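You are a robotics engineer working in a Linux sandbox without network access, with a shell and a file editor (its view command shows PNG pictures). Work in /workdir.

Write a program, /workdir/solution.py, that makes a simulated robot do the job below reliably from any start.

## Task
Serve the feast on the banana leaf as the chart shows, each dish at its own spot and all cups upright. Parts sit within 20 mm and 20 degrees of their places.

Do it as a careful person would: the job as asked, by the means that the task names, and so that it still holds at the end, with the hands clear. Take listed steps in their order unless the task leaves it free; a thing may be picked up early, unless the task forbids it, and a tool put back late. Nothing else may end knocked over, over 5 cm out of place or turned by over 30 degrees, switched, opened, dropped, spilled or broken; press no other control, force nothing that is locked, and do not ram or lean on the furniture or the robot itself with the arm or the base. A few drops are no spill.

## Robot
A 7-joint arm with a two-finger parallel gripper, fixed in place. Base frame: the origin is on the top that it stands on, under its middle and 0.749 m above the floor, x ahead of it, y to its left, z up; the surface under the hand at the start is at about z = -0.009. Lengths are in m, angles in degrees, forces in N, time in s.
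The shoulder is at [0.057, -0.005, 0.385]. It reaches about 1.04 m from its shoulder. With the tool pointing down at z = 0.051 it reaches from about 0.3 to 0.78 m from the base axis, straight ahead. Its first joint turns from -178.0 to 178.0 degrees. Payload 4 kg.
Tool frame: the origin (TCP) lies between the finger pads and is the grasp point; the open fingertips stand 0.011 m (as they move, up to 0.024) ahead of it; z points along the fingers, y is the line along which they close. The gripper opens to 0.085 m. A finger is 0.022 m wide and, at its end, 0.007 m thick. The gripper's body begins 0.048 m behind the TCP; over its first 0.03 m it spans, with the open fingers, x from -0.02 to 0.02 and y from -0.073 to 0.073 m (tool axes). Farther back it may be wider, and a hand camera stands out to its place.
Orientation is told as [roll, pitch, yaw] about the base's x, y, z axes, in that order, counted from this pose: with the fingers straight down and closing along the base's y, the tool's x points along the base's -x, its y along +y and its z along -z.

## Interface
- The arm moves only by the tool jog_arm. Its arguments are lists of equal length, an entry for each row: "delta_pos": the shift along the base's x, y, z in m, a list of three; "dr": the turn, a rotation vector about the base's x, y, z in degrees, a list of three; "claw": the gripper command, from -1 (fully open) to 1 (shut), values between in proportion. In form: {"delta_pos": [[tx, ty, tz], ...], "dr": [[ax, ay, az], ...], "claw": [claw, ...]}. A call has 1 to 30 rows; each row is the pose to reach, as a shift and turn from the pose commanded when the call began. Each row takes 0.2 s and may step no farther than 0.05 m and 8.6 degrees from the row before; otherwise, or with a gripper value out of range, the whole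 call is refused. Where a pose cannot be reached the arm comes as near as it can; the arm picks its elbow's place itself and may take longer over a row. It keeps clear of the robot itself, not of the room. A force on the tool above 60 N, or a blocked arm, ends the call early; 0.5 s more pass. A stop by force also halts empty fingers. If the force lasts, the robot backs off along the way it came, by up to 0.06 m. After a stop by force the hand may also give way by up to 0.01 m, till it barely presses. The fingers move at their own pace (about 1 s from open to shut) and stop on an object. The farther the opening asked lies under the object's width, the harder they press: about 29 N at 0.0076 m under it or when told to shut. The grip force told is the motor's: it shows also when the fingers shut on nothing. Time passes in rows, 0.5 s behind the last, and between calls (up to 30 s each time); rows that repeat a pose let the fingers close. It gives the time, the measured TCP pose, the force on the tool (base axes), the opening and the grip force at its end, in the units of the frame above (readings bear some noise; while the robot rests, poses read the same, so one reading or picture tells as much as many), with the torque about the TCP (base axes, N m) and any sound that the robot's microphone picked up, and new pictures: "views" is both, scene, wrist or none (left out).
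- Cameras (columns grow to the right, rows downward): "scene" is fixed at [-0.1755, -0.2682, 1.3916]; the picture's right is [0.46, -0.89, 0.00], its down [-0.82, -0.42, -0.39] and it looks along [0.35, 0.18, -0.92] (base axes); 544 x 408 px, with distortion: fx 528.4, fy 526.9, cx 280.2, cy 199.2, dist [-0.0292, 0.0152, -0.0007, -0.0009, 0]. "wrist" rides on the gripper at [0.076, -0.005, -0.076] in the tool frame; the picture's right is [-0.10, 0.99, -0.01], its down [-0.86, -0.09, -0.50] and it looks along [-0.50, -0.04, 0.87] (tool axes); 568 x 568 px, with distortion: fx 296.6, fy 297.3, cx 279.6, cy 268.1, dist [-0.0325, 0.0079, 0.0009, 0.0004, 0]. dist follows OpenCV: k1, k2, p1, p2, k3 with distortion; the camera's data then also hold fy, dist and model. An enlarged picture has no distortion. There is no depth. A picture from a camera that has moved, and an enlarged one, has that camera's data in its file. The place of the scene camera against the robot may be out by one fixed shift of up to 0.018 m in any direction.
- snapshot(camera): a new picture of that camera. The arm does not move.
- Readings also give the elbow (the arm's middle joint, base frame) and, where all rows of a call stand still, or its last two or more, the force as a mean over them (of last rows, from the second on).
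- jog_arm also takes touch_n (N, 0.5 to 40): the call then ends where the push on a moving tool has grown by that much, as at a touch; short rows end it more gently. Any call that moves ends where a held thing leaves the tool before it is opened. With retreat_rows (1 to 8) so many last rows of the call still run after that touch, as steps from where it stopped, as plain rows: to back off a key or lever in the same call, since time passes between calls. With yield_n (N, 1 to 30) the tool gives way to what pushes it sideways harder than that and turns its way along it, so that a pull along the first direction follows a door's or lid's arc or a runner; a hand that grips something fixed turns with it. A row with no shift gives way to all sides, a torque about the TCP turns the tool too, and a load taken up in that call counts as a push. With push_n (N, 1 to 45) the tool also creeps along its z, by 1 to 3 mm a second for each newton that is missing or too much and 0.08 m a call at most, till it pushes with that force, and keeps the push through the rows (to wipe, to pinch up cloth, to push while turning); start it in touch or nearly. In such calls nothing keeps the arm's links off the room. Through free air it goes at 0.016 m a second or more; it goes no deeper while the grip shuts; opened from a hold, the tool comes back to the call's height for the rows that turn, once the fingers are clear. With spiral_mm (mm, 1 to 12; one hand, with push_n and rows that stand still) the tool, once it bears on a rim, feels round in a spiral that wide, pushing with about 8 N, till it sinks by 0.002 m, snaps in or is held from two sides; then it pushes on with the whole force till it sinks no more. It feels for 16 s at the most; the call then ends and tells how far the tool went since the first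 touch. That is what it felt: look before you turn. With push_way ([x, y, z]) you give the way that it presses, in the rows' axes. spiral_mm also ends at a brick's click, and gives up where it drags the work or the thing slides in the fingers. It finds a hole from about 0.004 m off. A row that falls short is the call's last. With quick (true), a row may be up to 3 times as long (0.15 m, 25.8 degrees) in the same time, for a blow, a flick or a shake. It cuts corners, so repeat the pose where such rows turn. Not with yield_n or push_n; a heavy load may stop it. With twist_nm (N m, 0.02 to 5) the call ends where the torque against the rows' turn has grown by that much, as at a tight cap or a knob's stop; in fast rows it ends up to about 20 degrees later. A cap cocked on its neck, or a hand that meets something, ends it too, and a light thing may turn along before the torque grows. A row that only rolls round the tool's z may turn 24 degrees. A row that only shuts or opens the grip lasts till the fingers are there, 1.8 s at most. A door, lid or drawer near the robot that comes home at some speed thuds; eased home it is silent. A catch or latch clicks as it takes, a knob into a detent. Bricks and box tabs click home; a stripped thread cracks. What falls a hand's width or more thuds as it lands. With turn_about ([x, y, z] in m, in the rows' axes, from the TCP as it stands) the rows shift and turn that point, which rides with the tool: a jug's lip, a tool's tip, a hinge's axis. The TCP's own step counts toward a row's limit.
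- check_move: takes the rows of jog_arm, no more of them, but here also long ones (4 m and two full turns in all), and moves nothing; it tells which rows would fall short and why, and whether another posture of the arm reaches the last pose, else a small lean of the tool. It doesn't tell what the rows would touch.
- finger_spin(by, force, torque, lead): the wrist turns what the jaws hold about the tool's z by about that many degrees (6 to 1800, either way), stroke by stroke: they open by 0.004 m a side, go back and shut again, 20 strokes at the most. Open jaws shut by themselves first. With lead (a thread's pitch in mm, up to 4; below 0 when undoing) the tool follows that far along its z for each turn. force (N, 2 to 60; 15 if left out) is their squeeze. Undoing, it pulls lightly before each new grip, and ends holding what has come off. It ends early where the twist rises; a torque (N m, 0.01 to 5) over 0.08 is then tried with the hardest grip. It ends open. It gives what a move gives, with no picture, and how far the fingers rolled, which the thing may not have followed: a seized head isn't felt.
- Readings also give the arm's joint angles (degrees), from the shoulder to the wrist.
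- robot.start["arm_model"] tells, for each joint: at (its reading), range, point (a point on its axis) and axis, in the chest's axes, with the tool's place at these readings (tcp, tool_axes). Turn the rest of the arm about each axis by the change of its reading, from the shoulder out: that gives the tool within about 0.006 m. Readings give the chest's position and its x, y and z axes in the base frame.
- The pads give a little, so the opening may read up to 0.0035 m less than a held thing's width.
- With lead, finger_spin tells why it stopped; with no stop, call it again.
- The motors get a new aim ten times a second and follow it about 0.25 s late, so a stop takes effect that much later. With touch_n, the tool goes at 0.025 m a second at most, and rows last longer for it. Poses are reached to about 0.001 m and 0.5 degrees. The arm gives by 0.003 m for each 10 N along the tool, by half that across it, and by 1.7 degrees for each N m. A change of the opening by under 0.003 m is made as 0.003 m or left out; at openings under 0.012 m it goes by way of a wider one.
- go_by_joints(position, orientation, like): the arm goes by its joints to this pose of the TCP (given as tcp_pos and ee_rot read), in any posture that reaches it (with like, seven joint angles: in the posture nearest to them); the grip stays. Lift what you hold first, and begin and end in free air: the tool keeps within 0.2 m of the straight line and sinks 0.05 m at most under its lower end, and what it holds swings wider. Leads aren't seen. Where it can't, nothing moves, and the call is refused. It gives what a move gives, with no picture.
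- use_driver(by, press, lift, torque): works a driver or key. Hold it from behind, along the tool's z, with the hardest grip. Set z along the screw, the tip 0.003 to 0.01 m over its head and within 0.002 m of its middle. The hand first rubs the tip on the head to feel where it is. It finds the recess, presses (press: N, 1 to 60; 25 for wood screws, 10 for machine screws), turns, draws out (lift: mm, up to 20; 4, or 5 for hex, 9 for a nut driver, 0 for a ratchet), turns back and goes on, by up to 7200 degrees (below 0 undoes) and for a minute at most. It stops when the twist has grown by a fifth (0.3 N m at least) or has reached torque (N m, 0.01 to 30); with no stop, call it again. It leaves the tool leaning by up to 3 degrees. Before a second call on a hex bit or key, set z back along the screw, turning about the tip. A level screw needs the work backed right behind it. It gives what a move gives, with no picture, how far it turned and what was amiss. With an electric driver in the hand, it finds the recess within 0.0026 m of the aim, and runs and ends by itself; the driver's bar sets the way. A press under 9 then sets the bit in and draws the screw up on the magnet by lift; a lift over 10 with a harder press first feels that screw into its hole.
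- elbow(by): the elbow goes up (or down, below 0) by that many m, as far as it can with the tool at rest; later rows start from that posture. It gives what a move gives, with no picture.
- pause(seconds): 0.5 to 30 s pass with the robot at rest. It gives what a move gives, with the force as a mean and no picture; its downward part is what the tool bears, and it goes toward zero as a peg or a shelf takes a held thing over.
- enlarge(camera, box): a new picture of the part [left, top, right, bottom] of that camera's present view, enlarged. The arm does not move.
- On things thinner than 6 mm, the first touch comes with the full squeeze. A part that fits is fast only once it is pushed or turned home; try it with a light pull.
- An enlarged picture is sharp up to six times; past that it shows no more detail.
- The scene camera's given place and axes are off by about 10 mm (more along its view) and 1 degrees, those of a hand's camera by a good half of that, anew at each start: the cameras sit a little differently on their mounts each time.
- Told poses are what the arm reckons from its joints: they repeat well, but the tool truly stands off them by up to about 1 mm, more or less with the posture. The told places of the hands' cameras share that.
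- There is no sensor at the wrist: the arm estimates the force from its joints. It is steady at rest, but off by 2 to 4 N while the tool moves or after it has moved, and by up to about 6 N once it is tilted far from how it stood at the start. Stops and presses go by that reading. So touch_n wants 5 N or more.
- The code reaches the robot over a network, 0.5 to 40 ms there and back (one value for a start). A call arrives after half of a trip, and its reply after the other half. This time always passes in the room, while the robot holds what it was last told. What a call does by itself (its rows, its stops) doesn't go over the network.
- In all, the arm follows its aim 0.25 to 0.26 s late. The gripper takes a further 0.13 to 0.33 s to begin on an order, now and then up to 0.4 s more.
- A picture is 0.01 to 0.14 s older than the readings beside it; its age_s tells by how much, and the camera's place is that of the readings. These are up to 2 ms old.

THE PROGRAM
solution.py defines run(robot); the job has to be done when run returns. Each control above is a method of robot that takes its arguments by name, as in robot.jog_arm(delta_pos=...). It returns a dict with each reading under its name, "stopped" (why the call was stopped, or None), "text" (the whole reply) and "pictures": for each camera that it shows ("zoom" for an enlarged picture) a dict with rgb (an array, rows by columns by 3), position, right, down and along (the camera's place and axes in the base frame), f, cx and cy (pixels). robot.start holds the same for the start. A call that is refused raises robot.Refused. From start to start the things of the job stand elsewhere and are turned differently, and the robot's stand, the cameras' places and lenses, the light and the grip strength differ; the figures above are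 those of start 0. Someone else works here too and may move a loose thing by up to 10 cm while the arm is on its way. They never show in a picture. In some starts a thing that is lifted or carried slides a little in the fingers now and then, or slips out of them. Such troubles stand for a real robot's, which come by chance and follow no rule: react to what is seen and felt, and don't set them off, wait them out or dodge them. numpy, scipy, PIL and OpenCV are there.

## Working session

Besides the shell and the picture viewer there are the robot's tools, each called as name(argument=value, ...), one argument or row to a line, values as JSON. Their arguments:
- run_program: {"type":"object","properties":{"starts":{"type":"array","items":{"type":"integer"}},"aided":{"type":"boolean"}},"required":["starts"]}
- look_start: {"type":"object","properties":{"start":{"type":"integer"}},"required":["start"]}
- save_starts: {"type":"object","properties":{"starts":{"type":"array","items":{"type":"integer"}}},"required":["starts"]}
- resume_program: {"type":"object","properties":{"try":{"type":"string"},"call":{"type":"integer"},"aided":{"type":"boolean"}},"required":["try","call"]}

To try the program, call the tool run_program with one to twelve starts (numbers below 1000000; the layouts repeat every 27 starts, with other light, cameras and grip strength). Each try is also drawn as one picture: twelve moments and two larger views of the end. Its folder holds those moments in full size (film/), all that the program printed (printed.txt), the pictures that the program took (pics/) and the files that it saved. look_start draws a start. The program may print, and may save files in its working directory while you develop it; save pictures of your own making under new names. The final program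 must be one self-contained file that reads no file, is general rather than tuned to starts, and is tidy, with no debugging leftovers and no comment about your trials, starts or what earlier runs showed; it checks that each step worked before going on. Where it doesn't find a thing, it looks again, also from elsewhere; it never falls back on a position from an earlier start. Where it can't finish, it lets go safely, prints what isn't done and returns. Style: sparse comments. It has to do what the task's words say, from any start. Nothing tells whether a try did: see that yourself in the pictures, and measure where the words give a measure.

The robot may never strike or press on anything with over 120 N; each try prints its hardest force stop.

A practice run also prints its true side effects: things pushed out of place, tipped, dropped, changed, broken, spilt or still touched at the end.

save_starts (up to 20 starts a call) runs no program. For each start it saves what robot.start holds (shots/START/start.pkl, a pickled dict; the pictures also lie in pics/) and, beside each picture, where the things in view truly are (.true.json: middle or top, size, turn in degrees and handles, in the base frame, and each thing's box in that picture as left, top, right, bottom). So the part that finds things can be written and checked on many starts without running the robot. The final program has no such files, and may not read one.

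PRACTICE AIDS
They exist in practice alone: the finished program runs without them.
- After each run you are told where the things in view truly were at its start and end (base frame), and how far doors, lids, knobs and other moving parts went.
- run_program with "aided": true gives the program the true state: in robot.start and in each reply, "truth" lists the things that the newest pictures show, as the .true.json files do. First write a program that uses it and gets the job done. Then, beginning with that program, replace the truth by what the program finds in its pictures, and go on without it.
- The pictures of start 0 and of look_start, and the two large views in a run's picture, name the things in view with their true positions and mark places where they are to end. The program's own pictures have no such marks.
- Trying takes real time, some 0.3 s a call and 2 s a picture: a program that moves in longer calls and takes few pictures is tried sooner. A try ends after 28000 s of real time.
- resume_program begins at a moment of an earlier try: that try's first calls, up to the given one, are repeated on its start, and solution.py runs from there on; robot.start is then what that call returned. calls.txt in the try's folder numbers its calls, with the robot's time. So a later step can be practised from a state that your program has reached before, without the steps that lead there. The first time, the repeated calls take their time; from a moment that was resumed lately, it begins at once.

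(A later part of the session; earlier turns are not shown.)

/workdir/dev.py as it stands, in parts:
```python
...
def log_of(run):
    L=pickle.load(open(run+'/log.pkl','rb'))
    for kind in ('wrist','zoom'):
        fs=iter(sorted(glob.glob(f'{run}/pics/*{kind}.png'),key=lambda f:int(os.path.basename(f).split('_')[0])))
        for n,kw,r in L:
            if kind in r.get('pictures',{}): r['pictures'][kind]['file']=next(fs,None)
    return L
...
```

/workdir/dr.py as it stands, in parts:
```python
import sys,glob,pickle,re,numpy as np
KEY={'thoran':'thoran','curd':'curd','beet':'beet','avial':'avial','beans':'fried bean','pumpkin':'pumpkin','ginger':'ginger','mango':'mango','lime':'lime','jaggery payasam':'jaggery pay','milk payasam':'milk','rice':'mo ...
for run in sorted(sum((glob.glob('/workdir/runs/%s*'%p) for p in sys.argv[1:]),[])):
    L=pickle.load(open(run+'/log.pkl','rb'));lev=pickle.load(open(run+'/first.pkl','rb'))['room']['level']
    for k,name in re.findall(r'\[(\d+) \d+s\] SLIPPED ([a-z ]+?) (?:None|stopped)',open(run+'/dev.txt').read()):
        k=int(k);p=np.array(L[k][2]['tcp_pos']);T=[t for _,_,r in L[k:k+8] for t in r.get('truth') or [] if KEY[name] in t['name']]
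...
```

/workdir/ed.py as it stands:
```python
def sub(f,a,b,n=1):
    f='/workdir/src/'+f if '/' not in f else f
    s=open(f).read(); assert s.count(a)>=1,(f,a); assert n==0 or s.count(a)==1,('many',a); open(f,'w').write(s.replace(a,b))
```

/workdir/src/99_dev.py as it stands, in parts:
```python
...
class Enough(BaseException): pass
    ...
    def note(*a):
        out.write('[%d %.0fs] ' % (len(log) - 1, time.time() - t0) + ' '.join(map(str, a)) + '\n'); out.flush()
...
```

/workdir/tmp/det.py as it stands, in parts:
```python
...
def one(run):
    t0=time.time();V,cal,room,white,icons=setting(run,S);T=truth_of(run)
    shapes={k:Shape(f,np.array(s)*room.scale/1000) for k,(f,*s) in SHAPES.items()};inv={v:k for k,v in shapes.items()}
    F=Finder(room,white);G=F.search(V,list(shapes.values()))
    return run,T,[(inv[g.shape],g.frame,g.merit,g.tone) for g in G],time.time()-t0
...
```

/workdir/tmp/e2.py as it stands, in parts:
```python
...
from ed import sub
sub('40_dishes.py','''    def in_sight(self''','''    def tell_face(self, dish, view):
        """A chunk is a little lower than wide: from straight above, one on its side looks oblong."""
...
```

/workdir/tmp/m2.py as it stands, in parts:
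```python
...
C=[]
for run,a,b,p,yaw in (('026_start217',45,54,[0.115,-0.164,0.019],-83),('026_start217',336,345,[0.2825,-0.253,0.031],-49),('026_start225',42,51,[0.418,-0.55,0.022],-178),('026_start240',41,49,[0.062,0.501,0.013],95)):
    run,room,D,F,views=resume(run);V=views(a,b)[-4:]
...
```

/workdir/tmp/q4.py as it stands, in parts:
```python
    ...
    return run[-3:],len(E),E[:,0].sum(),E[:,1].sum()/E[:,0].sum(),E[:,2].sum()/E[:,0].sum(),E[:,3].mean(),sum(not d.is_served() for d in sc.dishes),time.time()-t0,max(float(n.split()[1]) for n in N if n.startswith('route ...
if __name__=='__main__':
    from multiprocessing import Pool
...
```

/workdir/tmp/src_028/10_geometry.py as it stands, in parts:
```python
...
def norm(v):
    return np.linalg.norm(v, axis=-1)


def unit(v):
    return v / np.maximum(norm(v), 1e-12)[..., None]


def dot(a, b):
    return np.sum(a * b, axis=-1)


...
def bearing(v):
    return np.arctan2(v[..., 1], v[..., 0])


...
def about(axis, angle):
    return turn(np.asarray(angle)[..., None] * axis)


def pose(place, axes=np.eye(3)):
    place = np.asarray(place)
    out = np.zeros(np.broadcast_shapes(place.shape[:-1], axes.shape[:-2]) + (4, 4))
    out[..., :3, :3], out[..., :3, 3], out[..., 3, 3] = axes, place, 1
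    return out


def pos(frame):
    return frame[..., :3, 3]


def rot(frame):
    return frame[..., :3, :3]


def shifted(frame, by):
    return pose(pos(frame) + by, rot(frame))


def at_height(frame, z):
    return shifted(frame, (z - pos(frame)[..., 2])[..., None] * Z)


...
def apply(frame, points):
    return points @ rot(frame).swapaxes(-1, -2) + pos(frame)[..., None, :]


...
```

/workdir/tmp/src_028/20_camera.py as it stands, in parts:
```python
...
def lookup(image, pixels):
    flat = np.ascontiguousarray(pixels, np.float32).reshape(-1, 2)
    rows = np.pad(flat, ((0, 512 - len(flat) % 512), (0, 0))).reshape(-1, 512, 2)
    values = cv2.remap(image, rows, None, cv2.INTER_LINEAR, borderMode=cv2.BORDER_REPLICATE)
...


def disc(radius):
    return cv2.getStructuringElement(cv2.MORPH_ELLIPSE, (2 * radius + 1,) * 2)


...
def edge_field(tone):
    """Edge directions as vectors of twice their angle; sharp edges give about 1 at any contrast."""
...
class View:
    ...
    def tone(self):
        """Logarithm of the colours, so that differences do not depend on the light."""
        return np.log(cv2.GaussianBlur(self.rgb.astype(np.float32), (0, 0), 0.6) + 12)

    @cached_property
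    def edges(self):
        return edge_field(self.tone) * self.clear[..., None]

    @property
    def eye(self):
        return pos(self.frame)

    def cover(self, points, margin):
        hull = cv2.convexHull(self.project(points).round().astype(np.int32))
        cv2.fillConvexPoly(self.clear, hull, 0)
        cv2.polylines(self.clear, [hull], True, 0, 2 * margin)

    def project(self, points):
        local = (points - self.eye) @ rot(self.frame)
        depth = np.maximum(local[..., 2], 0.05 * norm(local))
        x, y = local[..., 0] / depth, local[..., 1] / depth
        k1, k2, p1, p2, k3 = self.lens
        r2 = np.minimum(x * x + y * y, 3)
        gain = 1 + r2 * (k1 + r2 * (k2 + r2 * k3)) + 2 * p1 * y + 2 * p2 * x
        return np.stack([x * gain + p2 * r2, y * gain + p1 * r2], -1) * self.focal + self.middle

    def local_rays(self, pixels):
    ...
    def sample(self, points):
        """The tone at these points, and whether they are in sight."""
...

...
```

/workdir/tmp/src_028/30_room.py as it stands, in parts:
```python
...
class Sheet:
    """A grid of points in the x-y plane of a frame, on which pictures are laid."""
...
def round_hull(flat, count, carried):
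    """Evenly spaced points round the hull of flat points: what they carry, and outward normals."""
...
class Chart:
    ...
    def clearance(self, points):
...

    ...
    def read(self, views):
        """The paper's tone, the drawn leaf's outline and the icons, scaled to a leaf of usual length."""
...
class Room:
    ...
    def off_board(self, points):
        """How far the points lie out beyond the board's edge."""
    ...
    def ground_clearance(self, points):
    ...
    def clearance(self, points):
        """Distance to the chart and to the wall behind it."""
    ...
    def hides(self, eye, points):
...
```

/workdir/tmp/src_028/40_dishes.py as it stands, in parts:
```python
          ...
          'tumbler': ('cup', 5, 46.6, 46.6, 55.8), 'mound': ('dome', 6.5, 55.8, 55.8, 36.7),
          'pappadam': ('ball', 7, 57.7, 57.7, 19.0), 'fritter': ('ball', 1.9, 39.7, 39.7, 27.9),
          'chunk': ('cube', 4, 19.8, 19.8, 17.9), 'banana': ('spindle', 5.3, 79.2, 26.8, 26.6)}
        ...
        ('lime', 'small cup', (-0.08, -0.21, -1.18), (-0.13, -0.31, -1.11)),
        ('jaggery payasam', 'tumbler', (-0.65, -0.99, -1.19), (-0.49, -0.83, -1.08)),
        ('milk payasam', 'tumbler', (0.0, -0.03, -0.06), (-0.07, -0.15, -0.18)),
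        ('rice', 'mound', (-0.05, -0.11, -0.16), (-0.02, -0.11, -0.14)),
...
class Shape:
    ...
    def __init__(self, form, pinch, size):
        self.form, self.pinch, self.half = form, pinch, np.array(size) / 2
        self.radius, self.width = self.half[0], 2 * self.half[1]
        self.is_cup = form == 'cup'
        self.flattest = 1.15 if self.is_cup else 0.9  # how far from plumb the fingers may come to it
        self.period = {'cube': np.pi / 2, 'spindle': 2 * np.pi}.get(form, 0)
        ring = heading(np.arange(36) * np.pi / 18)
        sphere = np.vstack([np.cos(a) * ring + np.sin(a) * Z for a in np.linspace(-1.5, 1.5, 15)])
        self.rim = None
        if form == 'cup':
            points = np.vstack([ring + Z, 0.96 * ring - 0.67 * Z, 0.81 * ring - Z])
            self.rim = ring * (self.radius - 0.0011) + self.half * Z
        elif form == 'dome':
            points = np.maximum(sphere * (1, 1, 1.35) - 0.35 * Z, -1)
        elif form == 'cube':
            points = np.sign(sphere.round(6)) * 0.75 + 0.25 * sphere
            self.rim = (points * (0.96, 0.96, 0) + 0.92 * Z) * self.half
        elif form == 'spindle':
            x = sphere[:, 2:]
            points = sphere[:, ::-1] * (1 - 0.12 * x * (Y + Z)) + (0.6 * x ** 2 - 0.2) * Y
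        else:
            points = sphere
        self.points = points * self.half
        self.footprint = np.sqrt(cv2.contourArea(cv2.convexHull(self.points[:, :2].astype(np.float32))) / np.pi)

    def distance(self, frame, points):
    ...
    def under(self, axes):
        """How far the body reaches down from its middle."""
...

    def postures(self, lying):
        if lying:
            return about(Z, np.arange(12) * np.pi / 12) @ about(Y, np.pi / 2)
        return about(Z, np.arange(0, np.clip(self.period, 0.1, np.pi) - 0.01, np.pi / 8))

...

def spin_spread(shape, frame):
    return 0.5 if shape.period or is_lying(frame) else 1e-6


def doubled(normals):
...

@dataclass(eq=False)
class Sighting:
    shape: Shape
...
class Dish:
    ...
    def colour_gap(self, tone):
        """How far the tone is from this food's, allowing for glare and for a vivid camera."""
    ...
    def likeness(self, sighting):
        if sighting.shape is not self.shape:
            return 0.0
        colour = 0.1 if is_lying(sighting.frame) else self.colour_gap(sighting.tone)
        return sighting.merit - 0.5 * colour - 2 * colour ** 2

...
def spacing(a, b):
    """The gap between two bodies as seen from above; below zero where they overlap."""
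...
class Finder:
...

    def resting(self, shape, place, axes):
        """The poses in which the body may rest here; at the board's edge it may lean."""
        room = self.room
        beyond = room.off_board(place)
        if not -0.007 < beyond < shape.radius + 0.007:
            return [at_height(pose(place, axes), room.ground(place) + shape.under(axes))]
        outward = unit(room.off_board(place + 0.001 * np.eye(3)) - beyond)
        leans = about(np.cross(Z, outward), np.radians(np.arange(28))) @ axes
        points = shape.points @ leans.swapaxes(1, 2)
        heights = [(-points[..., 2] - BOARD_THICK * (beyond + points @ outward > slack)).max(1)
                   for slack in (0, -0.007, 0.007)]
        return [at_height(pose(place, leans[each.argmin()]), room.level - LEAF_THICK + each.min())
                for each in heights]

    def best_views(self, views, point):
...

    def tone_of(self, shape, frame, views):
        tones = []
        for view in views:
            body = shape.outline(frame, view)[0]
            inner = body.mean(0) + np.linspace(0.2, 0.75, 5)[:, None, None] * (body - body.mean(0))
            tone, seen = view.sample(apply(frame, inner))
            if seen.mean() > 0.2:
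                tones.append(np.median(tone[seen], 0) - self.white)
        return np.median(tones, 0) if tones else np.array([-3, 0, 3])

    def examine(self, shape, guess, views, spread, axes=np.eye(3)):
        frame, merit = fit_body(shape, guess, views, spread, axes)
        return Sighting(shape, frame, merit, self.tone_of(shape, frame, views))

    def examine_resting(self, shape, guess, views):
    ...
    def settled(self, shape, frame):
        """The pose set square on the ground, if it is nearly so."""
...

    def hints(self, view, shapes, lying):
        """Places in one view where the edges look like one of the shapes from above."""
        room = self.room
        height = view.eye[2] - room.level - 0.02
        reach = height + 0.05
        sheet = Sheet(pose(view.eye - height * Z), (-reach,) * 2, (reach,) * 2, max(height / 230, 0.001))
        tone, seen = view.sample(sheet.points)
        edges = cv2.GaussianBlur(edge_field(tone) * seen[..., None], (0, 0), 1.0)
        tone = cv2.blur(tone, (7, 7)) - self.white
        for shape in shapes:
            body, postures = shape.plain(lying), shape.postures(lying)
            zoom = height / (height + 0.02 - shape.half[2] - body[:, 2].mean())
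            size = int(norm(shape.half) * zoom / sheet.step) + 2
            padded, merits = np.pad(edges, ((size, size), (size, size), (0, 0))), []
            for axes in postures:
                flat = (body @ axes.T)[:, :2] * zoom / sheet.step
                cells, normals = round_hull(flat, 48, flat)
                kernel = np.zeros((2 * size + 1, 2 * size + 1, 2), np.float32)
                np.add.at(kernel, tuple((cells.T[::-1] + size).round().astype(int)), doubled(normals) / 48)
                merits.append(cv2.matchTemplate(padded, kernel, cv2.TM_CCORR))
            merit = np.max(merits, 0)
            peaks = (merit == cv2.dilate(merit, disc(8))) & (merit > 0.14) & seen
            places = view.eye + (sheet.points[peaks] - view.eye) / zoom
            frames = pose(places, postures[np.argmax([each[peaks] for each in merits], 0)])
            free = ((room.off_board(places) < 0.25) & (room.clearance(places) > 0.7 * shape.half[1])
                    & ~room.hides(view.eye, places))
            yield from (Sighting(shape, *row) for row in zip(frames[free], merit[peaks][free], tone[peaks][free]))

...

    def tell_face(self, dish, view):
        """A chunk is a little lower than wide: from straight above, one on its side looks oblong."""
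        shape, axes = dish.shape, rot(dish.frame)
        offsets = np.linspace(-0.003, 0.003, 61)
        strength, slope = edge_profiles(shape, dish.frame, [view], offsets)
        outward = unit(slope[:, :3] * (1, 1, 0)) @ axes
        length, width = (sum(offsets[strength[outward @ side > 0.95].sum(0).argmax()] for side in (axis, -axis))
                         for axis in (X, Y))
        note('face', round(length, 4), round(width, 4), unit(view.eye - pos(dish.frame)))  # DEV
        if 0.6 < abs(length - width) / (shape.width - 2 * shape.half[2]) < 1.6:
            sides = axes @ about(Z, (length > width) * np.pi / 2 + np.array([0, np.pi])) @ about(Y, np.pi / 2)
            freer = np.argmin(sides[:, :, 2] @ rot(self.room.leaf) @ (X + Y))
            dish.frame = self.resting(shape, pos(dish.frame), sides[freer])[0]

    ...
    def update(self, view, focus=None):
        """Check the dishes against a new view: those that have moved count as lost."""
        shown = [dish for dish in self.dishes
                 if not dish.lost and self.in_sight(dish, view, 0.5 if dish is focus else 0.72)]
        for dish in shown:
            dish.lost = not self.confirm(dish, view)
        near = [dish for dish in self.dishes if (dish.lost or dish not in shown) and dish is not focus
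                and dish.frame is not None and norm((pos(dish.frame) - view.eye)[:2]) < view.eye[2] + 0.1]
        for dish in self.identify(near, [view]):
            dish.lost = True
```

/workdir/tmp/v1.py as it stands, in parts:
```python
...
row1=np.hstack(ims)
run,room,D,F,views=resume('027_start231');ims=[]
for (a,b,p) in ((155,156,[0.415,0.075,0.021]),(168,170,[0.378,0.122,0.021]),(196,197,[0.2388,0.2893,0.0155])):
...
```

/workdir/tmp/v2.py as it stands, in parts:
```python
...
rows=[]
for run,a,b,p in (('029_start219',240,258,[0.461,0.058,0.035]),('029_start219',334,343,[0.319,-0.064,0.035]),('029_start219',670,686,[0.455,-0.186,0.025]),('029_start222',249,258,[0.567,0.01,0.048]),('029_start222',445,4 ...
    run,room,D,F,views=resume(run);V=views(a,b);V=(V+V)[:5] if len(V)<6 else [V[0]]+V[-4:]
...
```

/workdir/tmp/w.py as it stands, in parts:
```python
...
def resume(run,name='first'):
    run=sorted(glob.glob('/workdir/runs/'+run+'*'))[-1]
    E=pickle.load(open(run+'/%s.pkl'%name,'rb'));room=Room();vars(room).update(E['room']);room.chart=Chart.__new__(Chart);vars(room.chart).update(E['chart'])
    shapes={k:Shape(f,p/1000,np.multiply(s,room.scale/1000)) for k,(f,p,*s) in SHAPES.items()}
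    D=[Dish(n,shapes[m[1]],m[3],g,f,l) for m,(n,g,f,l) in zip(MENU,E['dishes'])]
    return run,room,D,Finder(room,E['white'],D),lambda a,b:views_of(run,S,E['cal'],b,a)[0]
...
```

```bash
cd /workdir && cp -r src tmp/src_029 && cat > tmp/e4.py <<'EOF'
import sys; sys.path.insert(0,'/workdir')
from ed import sub
def between(f,a,b,new):
    f='/workdir/src/'+f; s=open(f).read(); i=s.index(a); j=s.index(b,i) if b else len(s); open(f,'w').write(s[:i]+new+s[j:])
f='40_dishes.py'
between(f,"    def postures(self, lying):","def spin_spread",'''    def postures(self, askew):
        """The ways in which the body may stand that look different."""
        if not askew:
            return about(Z, np.arange(0, np.clip(self.period, 0.1, np.pi) - 0.01, np.pi / 8))
        tilts = (0, 20, 38, 54, 68, 88, 105, 130, 155, 180)[:{'cube': 2, 'spindle': 2, 'ball': 6}.get(self.form)]
        return np.array([about(Z, np.radians(way)) @ about(Y, np.radians(tilt)) for tilt in tilts
                         for way in range(0, 360 if tilt % 180 or self.period else 1, 15)])

    def plain(self, axes):
        """The points that give the plainest edge: steel walls mirror what they stand on."""
        if self.rim is None or abs(axes[2, 2]) < 0.6:
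            return self.points
        return self.rim if axes[2, 2] > 0 else self.foot

    def outline(self, frame, view, count=36):
        """Points of the body along its plain edge in the view, with their normals in the picture."""
        bodies = [self.plain(frame)]
        if self.is_cup and bodies[0] is self.points and abs(facing(frame, view)) > 0.25:
            bodies.append(self.rim if facing(frame, view) > 0 else self.foot)
        return [np.vstack(part) for part in zip(*(round_hull(view.project(apply(frame, body)), count, body)
                                                  for body in bodies))]


def is_lying(frame):
    return frame[2, 2] < 0.6


def facing(frame, view):
    return unit(view.eye - pos(frame)) @ frame[:3, 2]


''')
sub(f,"            self.rim = ring * (self.radius - 0.0011) + self.half * Z\n","            self.rim = ring * (self.radius - 0.0011) + self.half * Z\n            self.foot = points[-len(ring):] * self.half\n")
sub(f,"colour = 0.1 if is_lying(sighting.frame) else self.colour_gap(sighting.tone)","colour = 0.1 if sighting.tone is None else self.colour_gap(sighting.tone)")
between(f,"    def tone_of","    def examine(self",'''    def tone_of(self, shape, frame, views):
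        """The food's tone, or None if it shows in none of the views."""
        tones = []
        for view in views:
            body = shape.rim if shape.is_cup else shape.outline(frame, view)[0]
            inner = body.mean(0) + np.linspace(0.2, 0.75, 5)[:, None, None] * (body - body.mean(0))
            tone, seen = view.sample(apply(frame, inner))
            if seen.mean() > 0.2 and (not shape.is_cup or facing(frame, view) > 0.45):
                tones.append(np.median(tone[seen], 0) - self.white)
        return np.median(tones, 0) if tones else None

''')
between(f,"    def hints(self","    def tell_face",'''    def hints(self, view, shapes, askew):
        """Places in one view where the edges look like one of the shapes from above."""
        room = self.room
        height = view.eye[2] - room.level - 0.02
        reach = height + 0.05
        sheet = Sheet(pose(view.eye - height * Z), (-reach,) * 2, (reach,) * 2, max(height / 230, 0.001))
        tone, seen = view.sample(sheet.points)
        edges = cv2.GaussianBlur(edge_field(tone) * seen[..., None], (0, 0), 1.0)
        tone = cv2.blur(tone, (7, 7)) - self.white
        for shape in shapes:
            postures = shape.postures(askew)[::1 + askew]
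            zoom = height / (height + 0.02 - shape.half[2] - (0.01 if askew else shape.plain(np.eye(3))[:, 2].mean()))
            size = int(norm(shape.half) * zoom / sheet.step) + 2
            padded, merits = np.pad(edges, ((size, size), (size, size), (0, 0))), []
            for axes in postures:
                flat = (shape.plain(axes) @ axes.T)[:, :2] * zoom / sheet.step
                cells, normals = round_hull(flat, 48, flat)
                kernel = np.zeros((2 * size + 1, 2 * size + 1, 2), np.float32)
                np.add.at(kernel, tuple((cells.T[::-1] + size).round().astype(int)), doubled(normals) / 48)
                merits.append(cv2.matchTemplate(padded, kernel, cv2.TM_CCORR))
            merit = np.max(merits, 0)
            peaks = (merit == cv2.dilate(merit, disc(8))) & (merit > 0.14) & seen
            places = view.eye + (sheet.points[peaks] - view.eye) / zoom
            frames = pose(places, postures[np.argmax([each[peaks] for each in merits], 0)])
            free = ((room.off_board(places) < 0.25) & (room.clearance(places) > 0.7 * shape.half[1])
                    & ~room.hides(view.eye, places))
            yield from (Sighting(shape, *row) for row in zip(frames[free], merit[peaks][free], tone[peaks][free]))

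    def leads(self, wanted, views, askew=False):
        shapes = dict.fromkeys(dish.shape for dish in wanted)
        return best_first(hint for view in views for hint in self.hints(view, shapes, askew))

    def search(self, wanted, views):
        """Bodies that stand on the ground and may be the wanted dishes."""
        taken, sightings, tried = self.known, [], []
        for hint in self.leads(wanted, views):
            shape, place = hint.shape, pos(hint.frame)
            if min(dish.colour_gap(hint.tone) for dish in wanted if dish.shape is shape) > 0.3:
                continue
            earlier = [norm(pos(other.frame) - place) for other in tried if other.shape is shape]
            if len(earlier) > 40 or min(earlier, default=1) < 0.005 or any(spacing(t, hint) < -0.008 for t in taken):
                continue
            tried.append(hint)
            if chosen := self.best_views(views, place):
                ways = about(Z, np.array([0, np.pi] if shape.form == 'spindle' else [0]))
                best = best_first(self.examine_resting(shape, guess, chosen) for way in ways
                                  for guess in self.resting(shape, place, rot(hint.frame) @ way))[0]
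                if min(self.room.clearance(apply(best.frame, shape.points)).min(),
                       *(spacing(dish, best) for dish in self.known), 0) < -0.006:
                    continue
                sightings.append(best)
                if len(chosen) > 2 and max(dish.likeness(best) for dish in wanted) > 0.87:
                    taken.append(best)
        return sightings

    def can_rest(self, body):
        """Tell whether the body touches the ground or a dish, and sinks into nothing."""
        points = apply(body.frame, np.vstack([body.shape.points, 0.5 * body.shape.points]))
        gaps = {dish: dish.shape.distance(dish.frame, points).min() for dish in self.dishes if dish.frame is not None}
        ground = min(self.room.ground_clearance(points).min(), self.room.clearance(points).min())
        return (min(ground, *gaps.values(), 1) < 0.004 and ground > -0.005
                and all(gaps[dish] > -0.7 * dish.shape.half.min() for dish in self.known))

    def scrutinize(self, shape, place, views):
        """Bodies of this shape close to the place, at any tilt and at any height."""
        across = np.linspace(-0.0125, 0.0125, 11)
        shifts = np.array(list(product(across, across, np.arange(0, 0.058, 0.007))))
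        fields = [cv2.GaussianBlur(view.edges * view.clear[..., None], (0, 0), 1.5) for view in views]
        guesses = []
        for axes in shape.postures(askew=True):
            frame = at_height(pose(place, axes), self.room.ground(place) + shape.under(axes))
            merit = -shifts[:, 2]
            for view, edges in zip(views, fields):
                body, normals = shape.outline(frame, view, 20)
                strength = lookup(edges, view.project((apply(frame, body) + shifts[:, None]).astype(np.float32)))
                merit = merit + dot(strength, doubled(normals)).mean(1) / len(views)
            guesses.append(Sighting(shape, shifted(frame, shifts[merit.argmax()]), merit.max(), None))
        spread = np.array([0.02, 0.02, 0.02, 0.3, 0.3, 0.3])
        sightings = (self.examine(shape, guess.frame, views, spread) for guess in best_first(guesses)[:16])
        return best_first(filter(self.can_rest, sightings))

    def strays(self, dish, views):
        """Bodies that may be the dish, if it has tipped over or has come to rest on another."""
        places = []
        for hint in self.leads([dish], views, askew=True):
            if len(places) < 6 and all(norm(pos(hint.frame) - place) > 0.014 for place in places):
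                places.append(pos(hint.frame))
        sightings = [sighting for place in places if (chosen := self.best_views(views, place))
                     for sighting in self.scrutinize(dish.shape, place, chosen)]
        return sorted(sightings, key=dish.likeness, reverse=True)

    def identify(self, wanted, sightings, least=0.6):
        """Give each wanted dish the body that is most like it; return those that got one."""
        groups = []
        for sighting in best_first(sightings):
            group = next((group for group in groups if spacing(group[0], sighting) < -0.005), [])
            groups += [] if group else [group]
            group.append(sighting)
        if not groups:
            return []
        best = [[max(group, key=dish.likeness) for group in groups] for dish in wanted]
        gain = np.array([[dish.likeness(sighting) - least for sighting in row] for dish, row in zip(wanted, best)])
        for dish, row, bodies in zip(wanted, gain, best):
            if dish.frame is not None:
                moved = norm([pos(body.frame) - pos(dish.frame) for body in bodies])
                row -= 0.2 * moved + (not dish.lost) * (0.12 + (moved > 0.13))
        found = []
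        for i, j in zip(*linear_sum_assignment(np.maximum(gain, 0), maximize=True)):
            if gain[i, j] > 0:
                note('found', wanted[i].name, pos(best[i][j].frame), round(best[i][j].merit, 2), round(gain[i, j], 2), best[i][j].frame[:3, 2].round(2))  # DEV
                wanted[i].frame, wanted[i].lost = self.settled(wanted[i].shape, best[i][j].frame), False
                found.append(wanted[i])
        return found

''')
sub(f,'''@dataclass(eq=False)
class Dish:''','''def best_first(sightings):
    return sorted(sightings, key=lambda sighting: -sighting.merit)


@dataclass(eq=False)
class Dish:''')
sub(f,'''    def resting(self, shape''','''    @property
    def known(self):
        return [dish for dish in self.dishes if not dish.lost]

    def blot(self, views, wholly):
        """Take the known dishes, or their edges alone, out of the views."""
        for dish, view in product(self.known, views):
            if (pos(dish.frame) - view.eye) @ view.frame[:3, 2] > 0.05:
                view.cover(apply(dish.frame, dish.shape.points if wholly else dish.shape.plain(dish.frame)), 2, wholly)

    def resting(self, shape''')
sub(f,"        for dish in self.identify(near, [view]):","        self.blot([view], wholly=True)\n        for dish in self.identify(near, self.search(near, [view])):")
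sub('20_camera.py','''    def cover(self, points, margin):
        hull = cv2.convexHull(self.project(points).round().astype(np.int32))
        cv2.fillConvexPoly(self.clear, hull, 0)
        cv2.polylines(self.clear, [hull], True, 0, 2 * margin)
''','''    def cover(self, points, margin, wholly=True):
        hull = cv2.convexHull(self.project(points).round().astype(np.int32))
        cv2.polylines(self.clear, [hull], True, 0, 2 * margin)
        if wholly:
            cv2.fillConvexPoly(self.clear, hull, 0)
''')
EOF
python3 tmp/e4.py && ./build.sh && cat >> ed.py <<'EOF'
def between(f,a,b,new):
    f='/workdir/src/'+f; s=open(f).read(); i=s.index(a); j=s.index(b,i) if b else len(s); open(f,'w').write(s[:i]+new+s[j:])
EOF
cd tmp && cat > s1.py <<'EOF'
from w import *
import re
KEY={'thoran':'thoran','curd':'curd','beet':'beet','avial':'avial','beans':'fried bean','pumpkin':'pumpkin','ginger':'ginger','mango':'mango','lime':'lime','jaggery payasam':'jaggery pay','milk payasam':'milk','rice':'mound','pappadam':'papp','fritter':'fritter','chunk':'chunk','banana':'small banana'}
def state(run,a,b,name,p):
    """dishes placed by the truth (or by the log), the named one lost"""
    run,room,D,F,views=resume(run);L=log_of(run);txt=open(run+'/dev.txt').read()
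    T=[t for _,_,r in L[a:b+1] for t in r.get('truth') or []];used=[]
    held=[n for k,n in re.findall(r'\[(\d+) \d+s\] held ([a-z ]+) 0',txt) if int(k)<a]
    me=[d for d in D if d.name==name][-1]
    for d in D:
        if d is me: d.lost=True;d.frame=None;continue
        c=[t for t in T if KEY[d.name] in t['name'] and norm(np.subtract(t['centre'],p))>0.003 and all(norm(np.subtract(t['centre'],u))>0.01 for u in used)]
        if c and c[0]['tilt']<5: d.frame=pose(c[0]['centre'],about(Z,np.radians(c[0]['yaw'])));used.append(c[0]['centre'])
        elif d.name in held: d.frame=d.goal
        if d.name in held: held.remove(d.name)
    return F,me,views(a,b)
CASES=[('029_start219',240,250,'pumpkin',[0.461,0.058,0.035],67),('029_start219',251,258,'pumpkin',[0.461,0.058,0.035],67),('029_start219',334,343,'rice',[0.319,-0.064,0.035],102),
('029_start219',436,447,'pumpkin',[0.386,-0.261,0.025],180),('029_start222',249,258,'curd',[0.567,0.01,0.048],0),('029_start222',445,455,'pappadam',[0.318,-0.287,0.031],57),
('029_start222',700,711,'curd',[0.46,-0.167,0.028],68),('029_start235',331,341,'jaggery payasam',[0.581,0.119,0.028],89),('027_start231',290,299,'jaggery payasam',[0.2094,0.507,0.0273],89),
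('028_start217',0,44,'milk payasam',[0.115,-0.164,0.019],89),('028_start217',45,54,'milk payasam',[0.115,-0.164,0.019],89),('026_start225',0,40,'?',[0.418,-0.55,0.022],89),('026_start225',42,51,'?',[0.418,-0.55,0.022],89),('026_start240',0,40,'?',[0.062,0.501,0.013],89),('026_start240',41,49,'?',[0.062,0.501,0.013],89)]
def go(c):
    run,a,b,name,p,tilt=c
    if name=='?':
        t=next(t for _,_,r in log_of(glob.glob('/workdir/runs/'+run)[0])[a:b] for t in r.get('truth') or [] if norm(np.subtract(t['centre'],p))<0.004);name='milk payasam' if 'milk' in t['name'] else 'jaggery payasam';tilt=t['tilt']
    F,d,V=state(run,a,b,name,p);t0=time.time();F.blot(V,False);R=F.strays(d,V);o=[]
    for s in R:
        if all(norm(pos(s.frame)-pos(q.frame))>0.01 or s.frame[:3,2]@q.frame[:3,2]<0.9 for q in o): o.append(s)
    return '%s %d %s T%d V%d %.0fs '%(run[-3:],a,name[:5],tilt,len(V),time.time()-t0)+' | '.join('e%.0f t%.0f a%.0f m%.2f l%.2f'%(1000*norm(pos(s.frame)-p),np.degrees(np.arccos(s.frame[2,2])),np.degrees(bearing(s.frame[:3,2])),s.merit,d.likeness(s)) for s in o[:3])
if __name__=='__main__':
    from multiprocessing import Pool
    cv2.setNumThreads(0)
    for l in Pool(2).imap(go,[CASES[int(k)] for k in sys.argv[1:]] or CASES): print(l,flush=True)
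EOF
OMP_NUM_THREADS=1 timeout 570 python3 s1.py 2>&1 | tail -20
```

```text
1956 solution.py
219 240 pumpk T67 V5 26s e363 t38 a179 m0.79 l0.72 | e361 t39 a-167 m0.78 l0.71 | e371 t148 a-10 m0.68 l0.61
219 251 pumpk T67 V4 20s e2 t68 a7 m0.87 l0.68 | e3 t123 a-172 m0.73 l0.66 | e76 t131 a1 m0.69 l0.62
219 334 rice T102 V5 20s e1 t108 a162 m0.93 l0.91 | e7 t63 a167 m0.83 l0.81 | e14 t12 a29 m0.76 l0.71
219 436 pumpk T180 V4 20s e4 t171 a35 m0.83 l0.76 | e6 t162 a-151 m0.75 l0.68 | e192 t37 a135 m0.50 l0.43
222 249 curd T0 V4 18s e4 t7 a52 m0.93 l0.93 | e23 t131 a167 m0.56 l0.49 | e25 t130 a120 m0.54 l0.47
222 445 pappa T57 V5 14s e1 t54 a-102 m0.98 l0.92 | e9 t38 a95 m0.62 l0.53 | e4 t23 a-98 m0.57 l0.47
222 700 curd T68 V5 24s e2 t72 a45 m0.82 l0.75 | e398 t136 a6 m0.69 l0.62 | e12 t133 a58 m0.60 l0.53
235 331 jagge T89 V5 23s e478 t146 a-17 m0.76 l0.69 | e480 t39 a165 m0.75 l0.68 | e24 t132 a-87 m0.72 l0.65
231 290 jagge T89 V5 26s e2 t91 a97 m0.65 l0.58 | e2 t92 a-84 m0.62 l0.55 | e9 t93 a92 m0.51 l0.44
217 0 milk  T89 V19 53s e1 t91 a-173 m0.70 l0.63 | e1 t92 a7 m0.66 l0.59 | e5 t74 a-149 m0.54 l0.47
217 45 milk  T89 V4 25s e2 t91 a-173 m0.87 l0.62 | e11 t140 a178 m0.53 l0.46 | e16 t130 a138 m0.51 l0.44
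225 0 milk  T89 V19 51s e654 t137 a-10 m0.47 l0.40 | e533 t128 a9 m0.47 l0.40 | e806 t137 a17 m0.44 l0.37
225 42 milk  T89 V4 23s e2 t89 a-88 m0.81 l0.74 | e3 t94 a95 m0.66 l0.59 | e152 t127 a-88 m0.52 l0.45
240 0 jagge T89 V19 56s e21 t127 a-83 m0.65 l0.58 | e25 t134 a-128 m0.53 l0.46 | e13 t69 a-172 m0.42 l0.35
240 41 jagge T89 V4 23s e2 t90 a-175 m0.79 l0.72 | e11 t103 a-176 m0.51 l0.44 | e19 t135 a-88 m0.48 l0.41
```

```bash
cd /workdir && python3 - <<'EOF'
from ed import *
f='40_dishes.py'
sub(f,"if self.rim is None or abs(axes[2, 2]) < 0.6:","if self.rim is None or -0.93 < axes[2, 2] < 0.6:")
between(f,"        places = []\n        for hint in self.leads([dish]","    def identify",'''        hints = self.leads([dish], views, askew=True)[:400]
        places, merits = np.reshape([pos(hint.frame) for hint in hints], (-1, 3)), np.array([hint.merit for hint in hints])
        apart = norm(places[:, None] - places)
        support, sightings = merits * ((apart < 0.025) @ merits ** 2) ** POW, []
        for _ in range(min(6, len(hints))):
            best = support.argmax()
            support[apart[best] < 0.014] = 0
            chosen = self.best_views(views, places[best])
            note('place', places[best], merits[best], len(chosen))  # DEV
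            if len(chosen) > 1:
                sightings += self.scrutinize(dish.shape, places[best], chosen)
        return sorted(sightings, key=dish.likeness, reverse=True)

''')
EOF
cd tmp && cat > s2.py <<'EOF'
from s1 import *
def go(c):
    run,a,b,name,p,tilt=c
    if name=='?': name='milk payasam' if '225' in run else 'jaggery payasam'
    F,d,V=state(run,a,b,name,p);F.blot(V,False)
    H=F.leads([d],V,True)[:400];P=np.array([pos(h.frame) for h in H]);M=np.array([h.merit for h in H]);A=norm(P[:,None]-P);o=[]
    for pw in (0,0.25,1):
        s=M*((A<0.025)@M**2)**pw;r=[]
        for _ in range(8):
            k=s.argmax();s[A[k]<0.014]=0;r.append('%d'%(1000*norm((P[k]-p)[:2]))+(':%.2f/%d'%(M[k],len(F.best_views(V,P[k]))) if pw==0 else ''))
        o.append(' '.join(r))
    return run[-3:]+' '+' | '.join(o)
if __name__=='__main__':
    from multiprocessing import Pool
    cv2.setNumThreads(0)
    for l in Pool(2).imap(go,CASES): print(l,flush=True)
EOF
OMP_NUM_THREADS=1 timeout 570 python3 s2.py 2>&1 | tail -20
```

```text
219 1:0.45/5 105:0.43/5 174:0.39/5 319:0.35/4 336:0.35/4 92:0.34/4 348:0.34/5 349:0.34/5 | 1 105 174 93 111 349 353 48 | 1 105 93 111 20 48 312 157
219 20:0.76/4 2:0.75/4 106:0.39/1 179:0.35/4 148:0.34/4 150:0.33/4 125:0.33/4 163:0.33/4 | 2 20 179 174 109 112 106 159 | 2 20 179 174 159 109 112 20
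219 1:0.69/5 126:0.53/5 148:0.42/5 176:0.42/5 179:0.39/5 222:0.37/5 184:0.37/5 208:0.37/5 | 1 126 176 148 184 222 208 179 | 1 126 176 184 148 174 158 182
219 5:0.82/4 107:0.46/4 163:0.39/4 224:0.38/4 73:0.37/4 226:0.35/4 207:0.32/2 121:0.32/4 | 5 107 73 163 121 224 122 107 | 5 107 121 107 122 73 163 57
222 5:0.59/4 217:0.52/4 230:0.51/4 13:0.48/4 28:0.43/4 19:0.42/1 157:0.40/4 164:0.40/4 | 5 13 217 230 19 28 92 16 | 5 13 19 230 16 217 28 92
222 1:0.61/5 330:0.56/4 368:0.55/3 327:0.52/5 283:0.51/5 365:0.51/5 248:0.49/5 263:0.46/5 | 1 327 330 365 248 304 283 313 | 1 327 304 313 330 310 298 278
222 5:0.47/5 47:0.42/5 47:0.42/5 152:0.40/5 195:0.40/5 176:0.40/5 10:0.37/5 217:0.37/5 | 5 47 47 10 195 176 63 25 | 5 47 47 10 64 29 63 58
235 5:0.47/5 485:0.41/5 511:0.39/4 191:0.37/5 37:0.37/5 462:0.36/4 27:0.36/5 161:0.36/2 | 5 20 27 11 485 37 161 191 | 5 20 24 18 11 168 37 188
231 3:0.44/5 19:0.37/5 20:0.36/5 13:0.36/5 453:0.34/2 148:0.34/5 219:0.33/5 221:0.33/4 | 3 19 20 13 148 219 129 17 | 9 19 13 17 148 26 219 129
217 24:0.45/5 20:0.45/5 17:0.44/5 23:0.44/5 5:0.43/5 552:0.42/5 538:0.41/5 1004:0.40/2 | 13 8 23 26 538 518 552 485 | 5 24 15 20 513 505 538 501
217 31:0.52/4 64:0.51/4 16:0.46/4 12:0.45/4 24:0.43/4 21:0.43/4 108:0.36/2 38:0.33/4 | 31 12 16 21 24 64 6 38 | 12 6 21 31 24 16 23 38
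225 10:0.46/5 687:0.46/5 70:0.43/5 37:0.42/5 490:0.41/4 640:0.41/5 509:0.41/5 641:0.41/5 | 687 693 4 678 700 690 669 19 | 693 686 678 692 690 666 669 702
225 12:0.39/4 10:0.38/4 159:0.38/3 139:0.37/4 135:0.34/4 166:0.34/4 11:0.32/4 141:0.31/3 | 12 10 11 159 139 21 135 25 | 12 11 11 12 23 25 34 141
240 460:0.44/5 699:0.40/5 44:0.37/4 687:0.37/5 67:0.37/5 59:0.36/5 472:0.36/5 27:0.36/5 | 460 470 472 687 462 447 699 715 | 462 470 454 462 702 446 699 687
240 41:0.48/4 65:0.47/4 10:0.42/4 8:0.40/4 35:0.36/4 64:0.35/4 16:0.32/4 105:0.28/4 | 41 65 10 8 35 16 64 26 | 10 41 8 16 65 35 64 17
```

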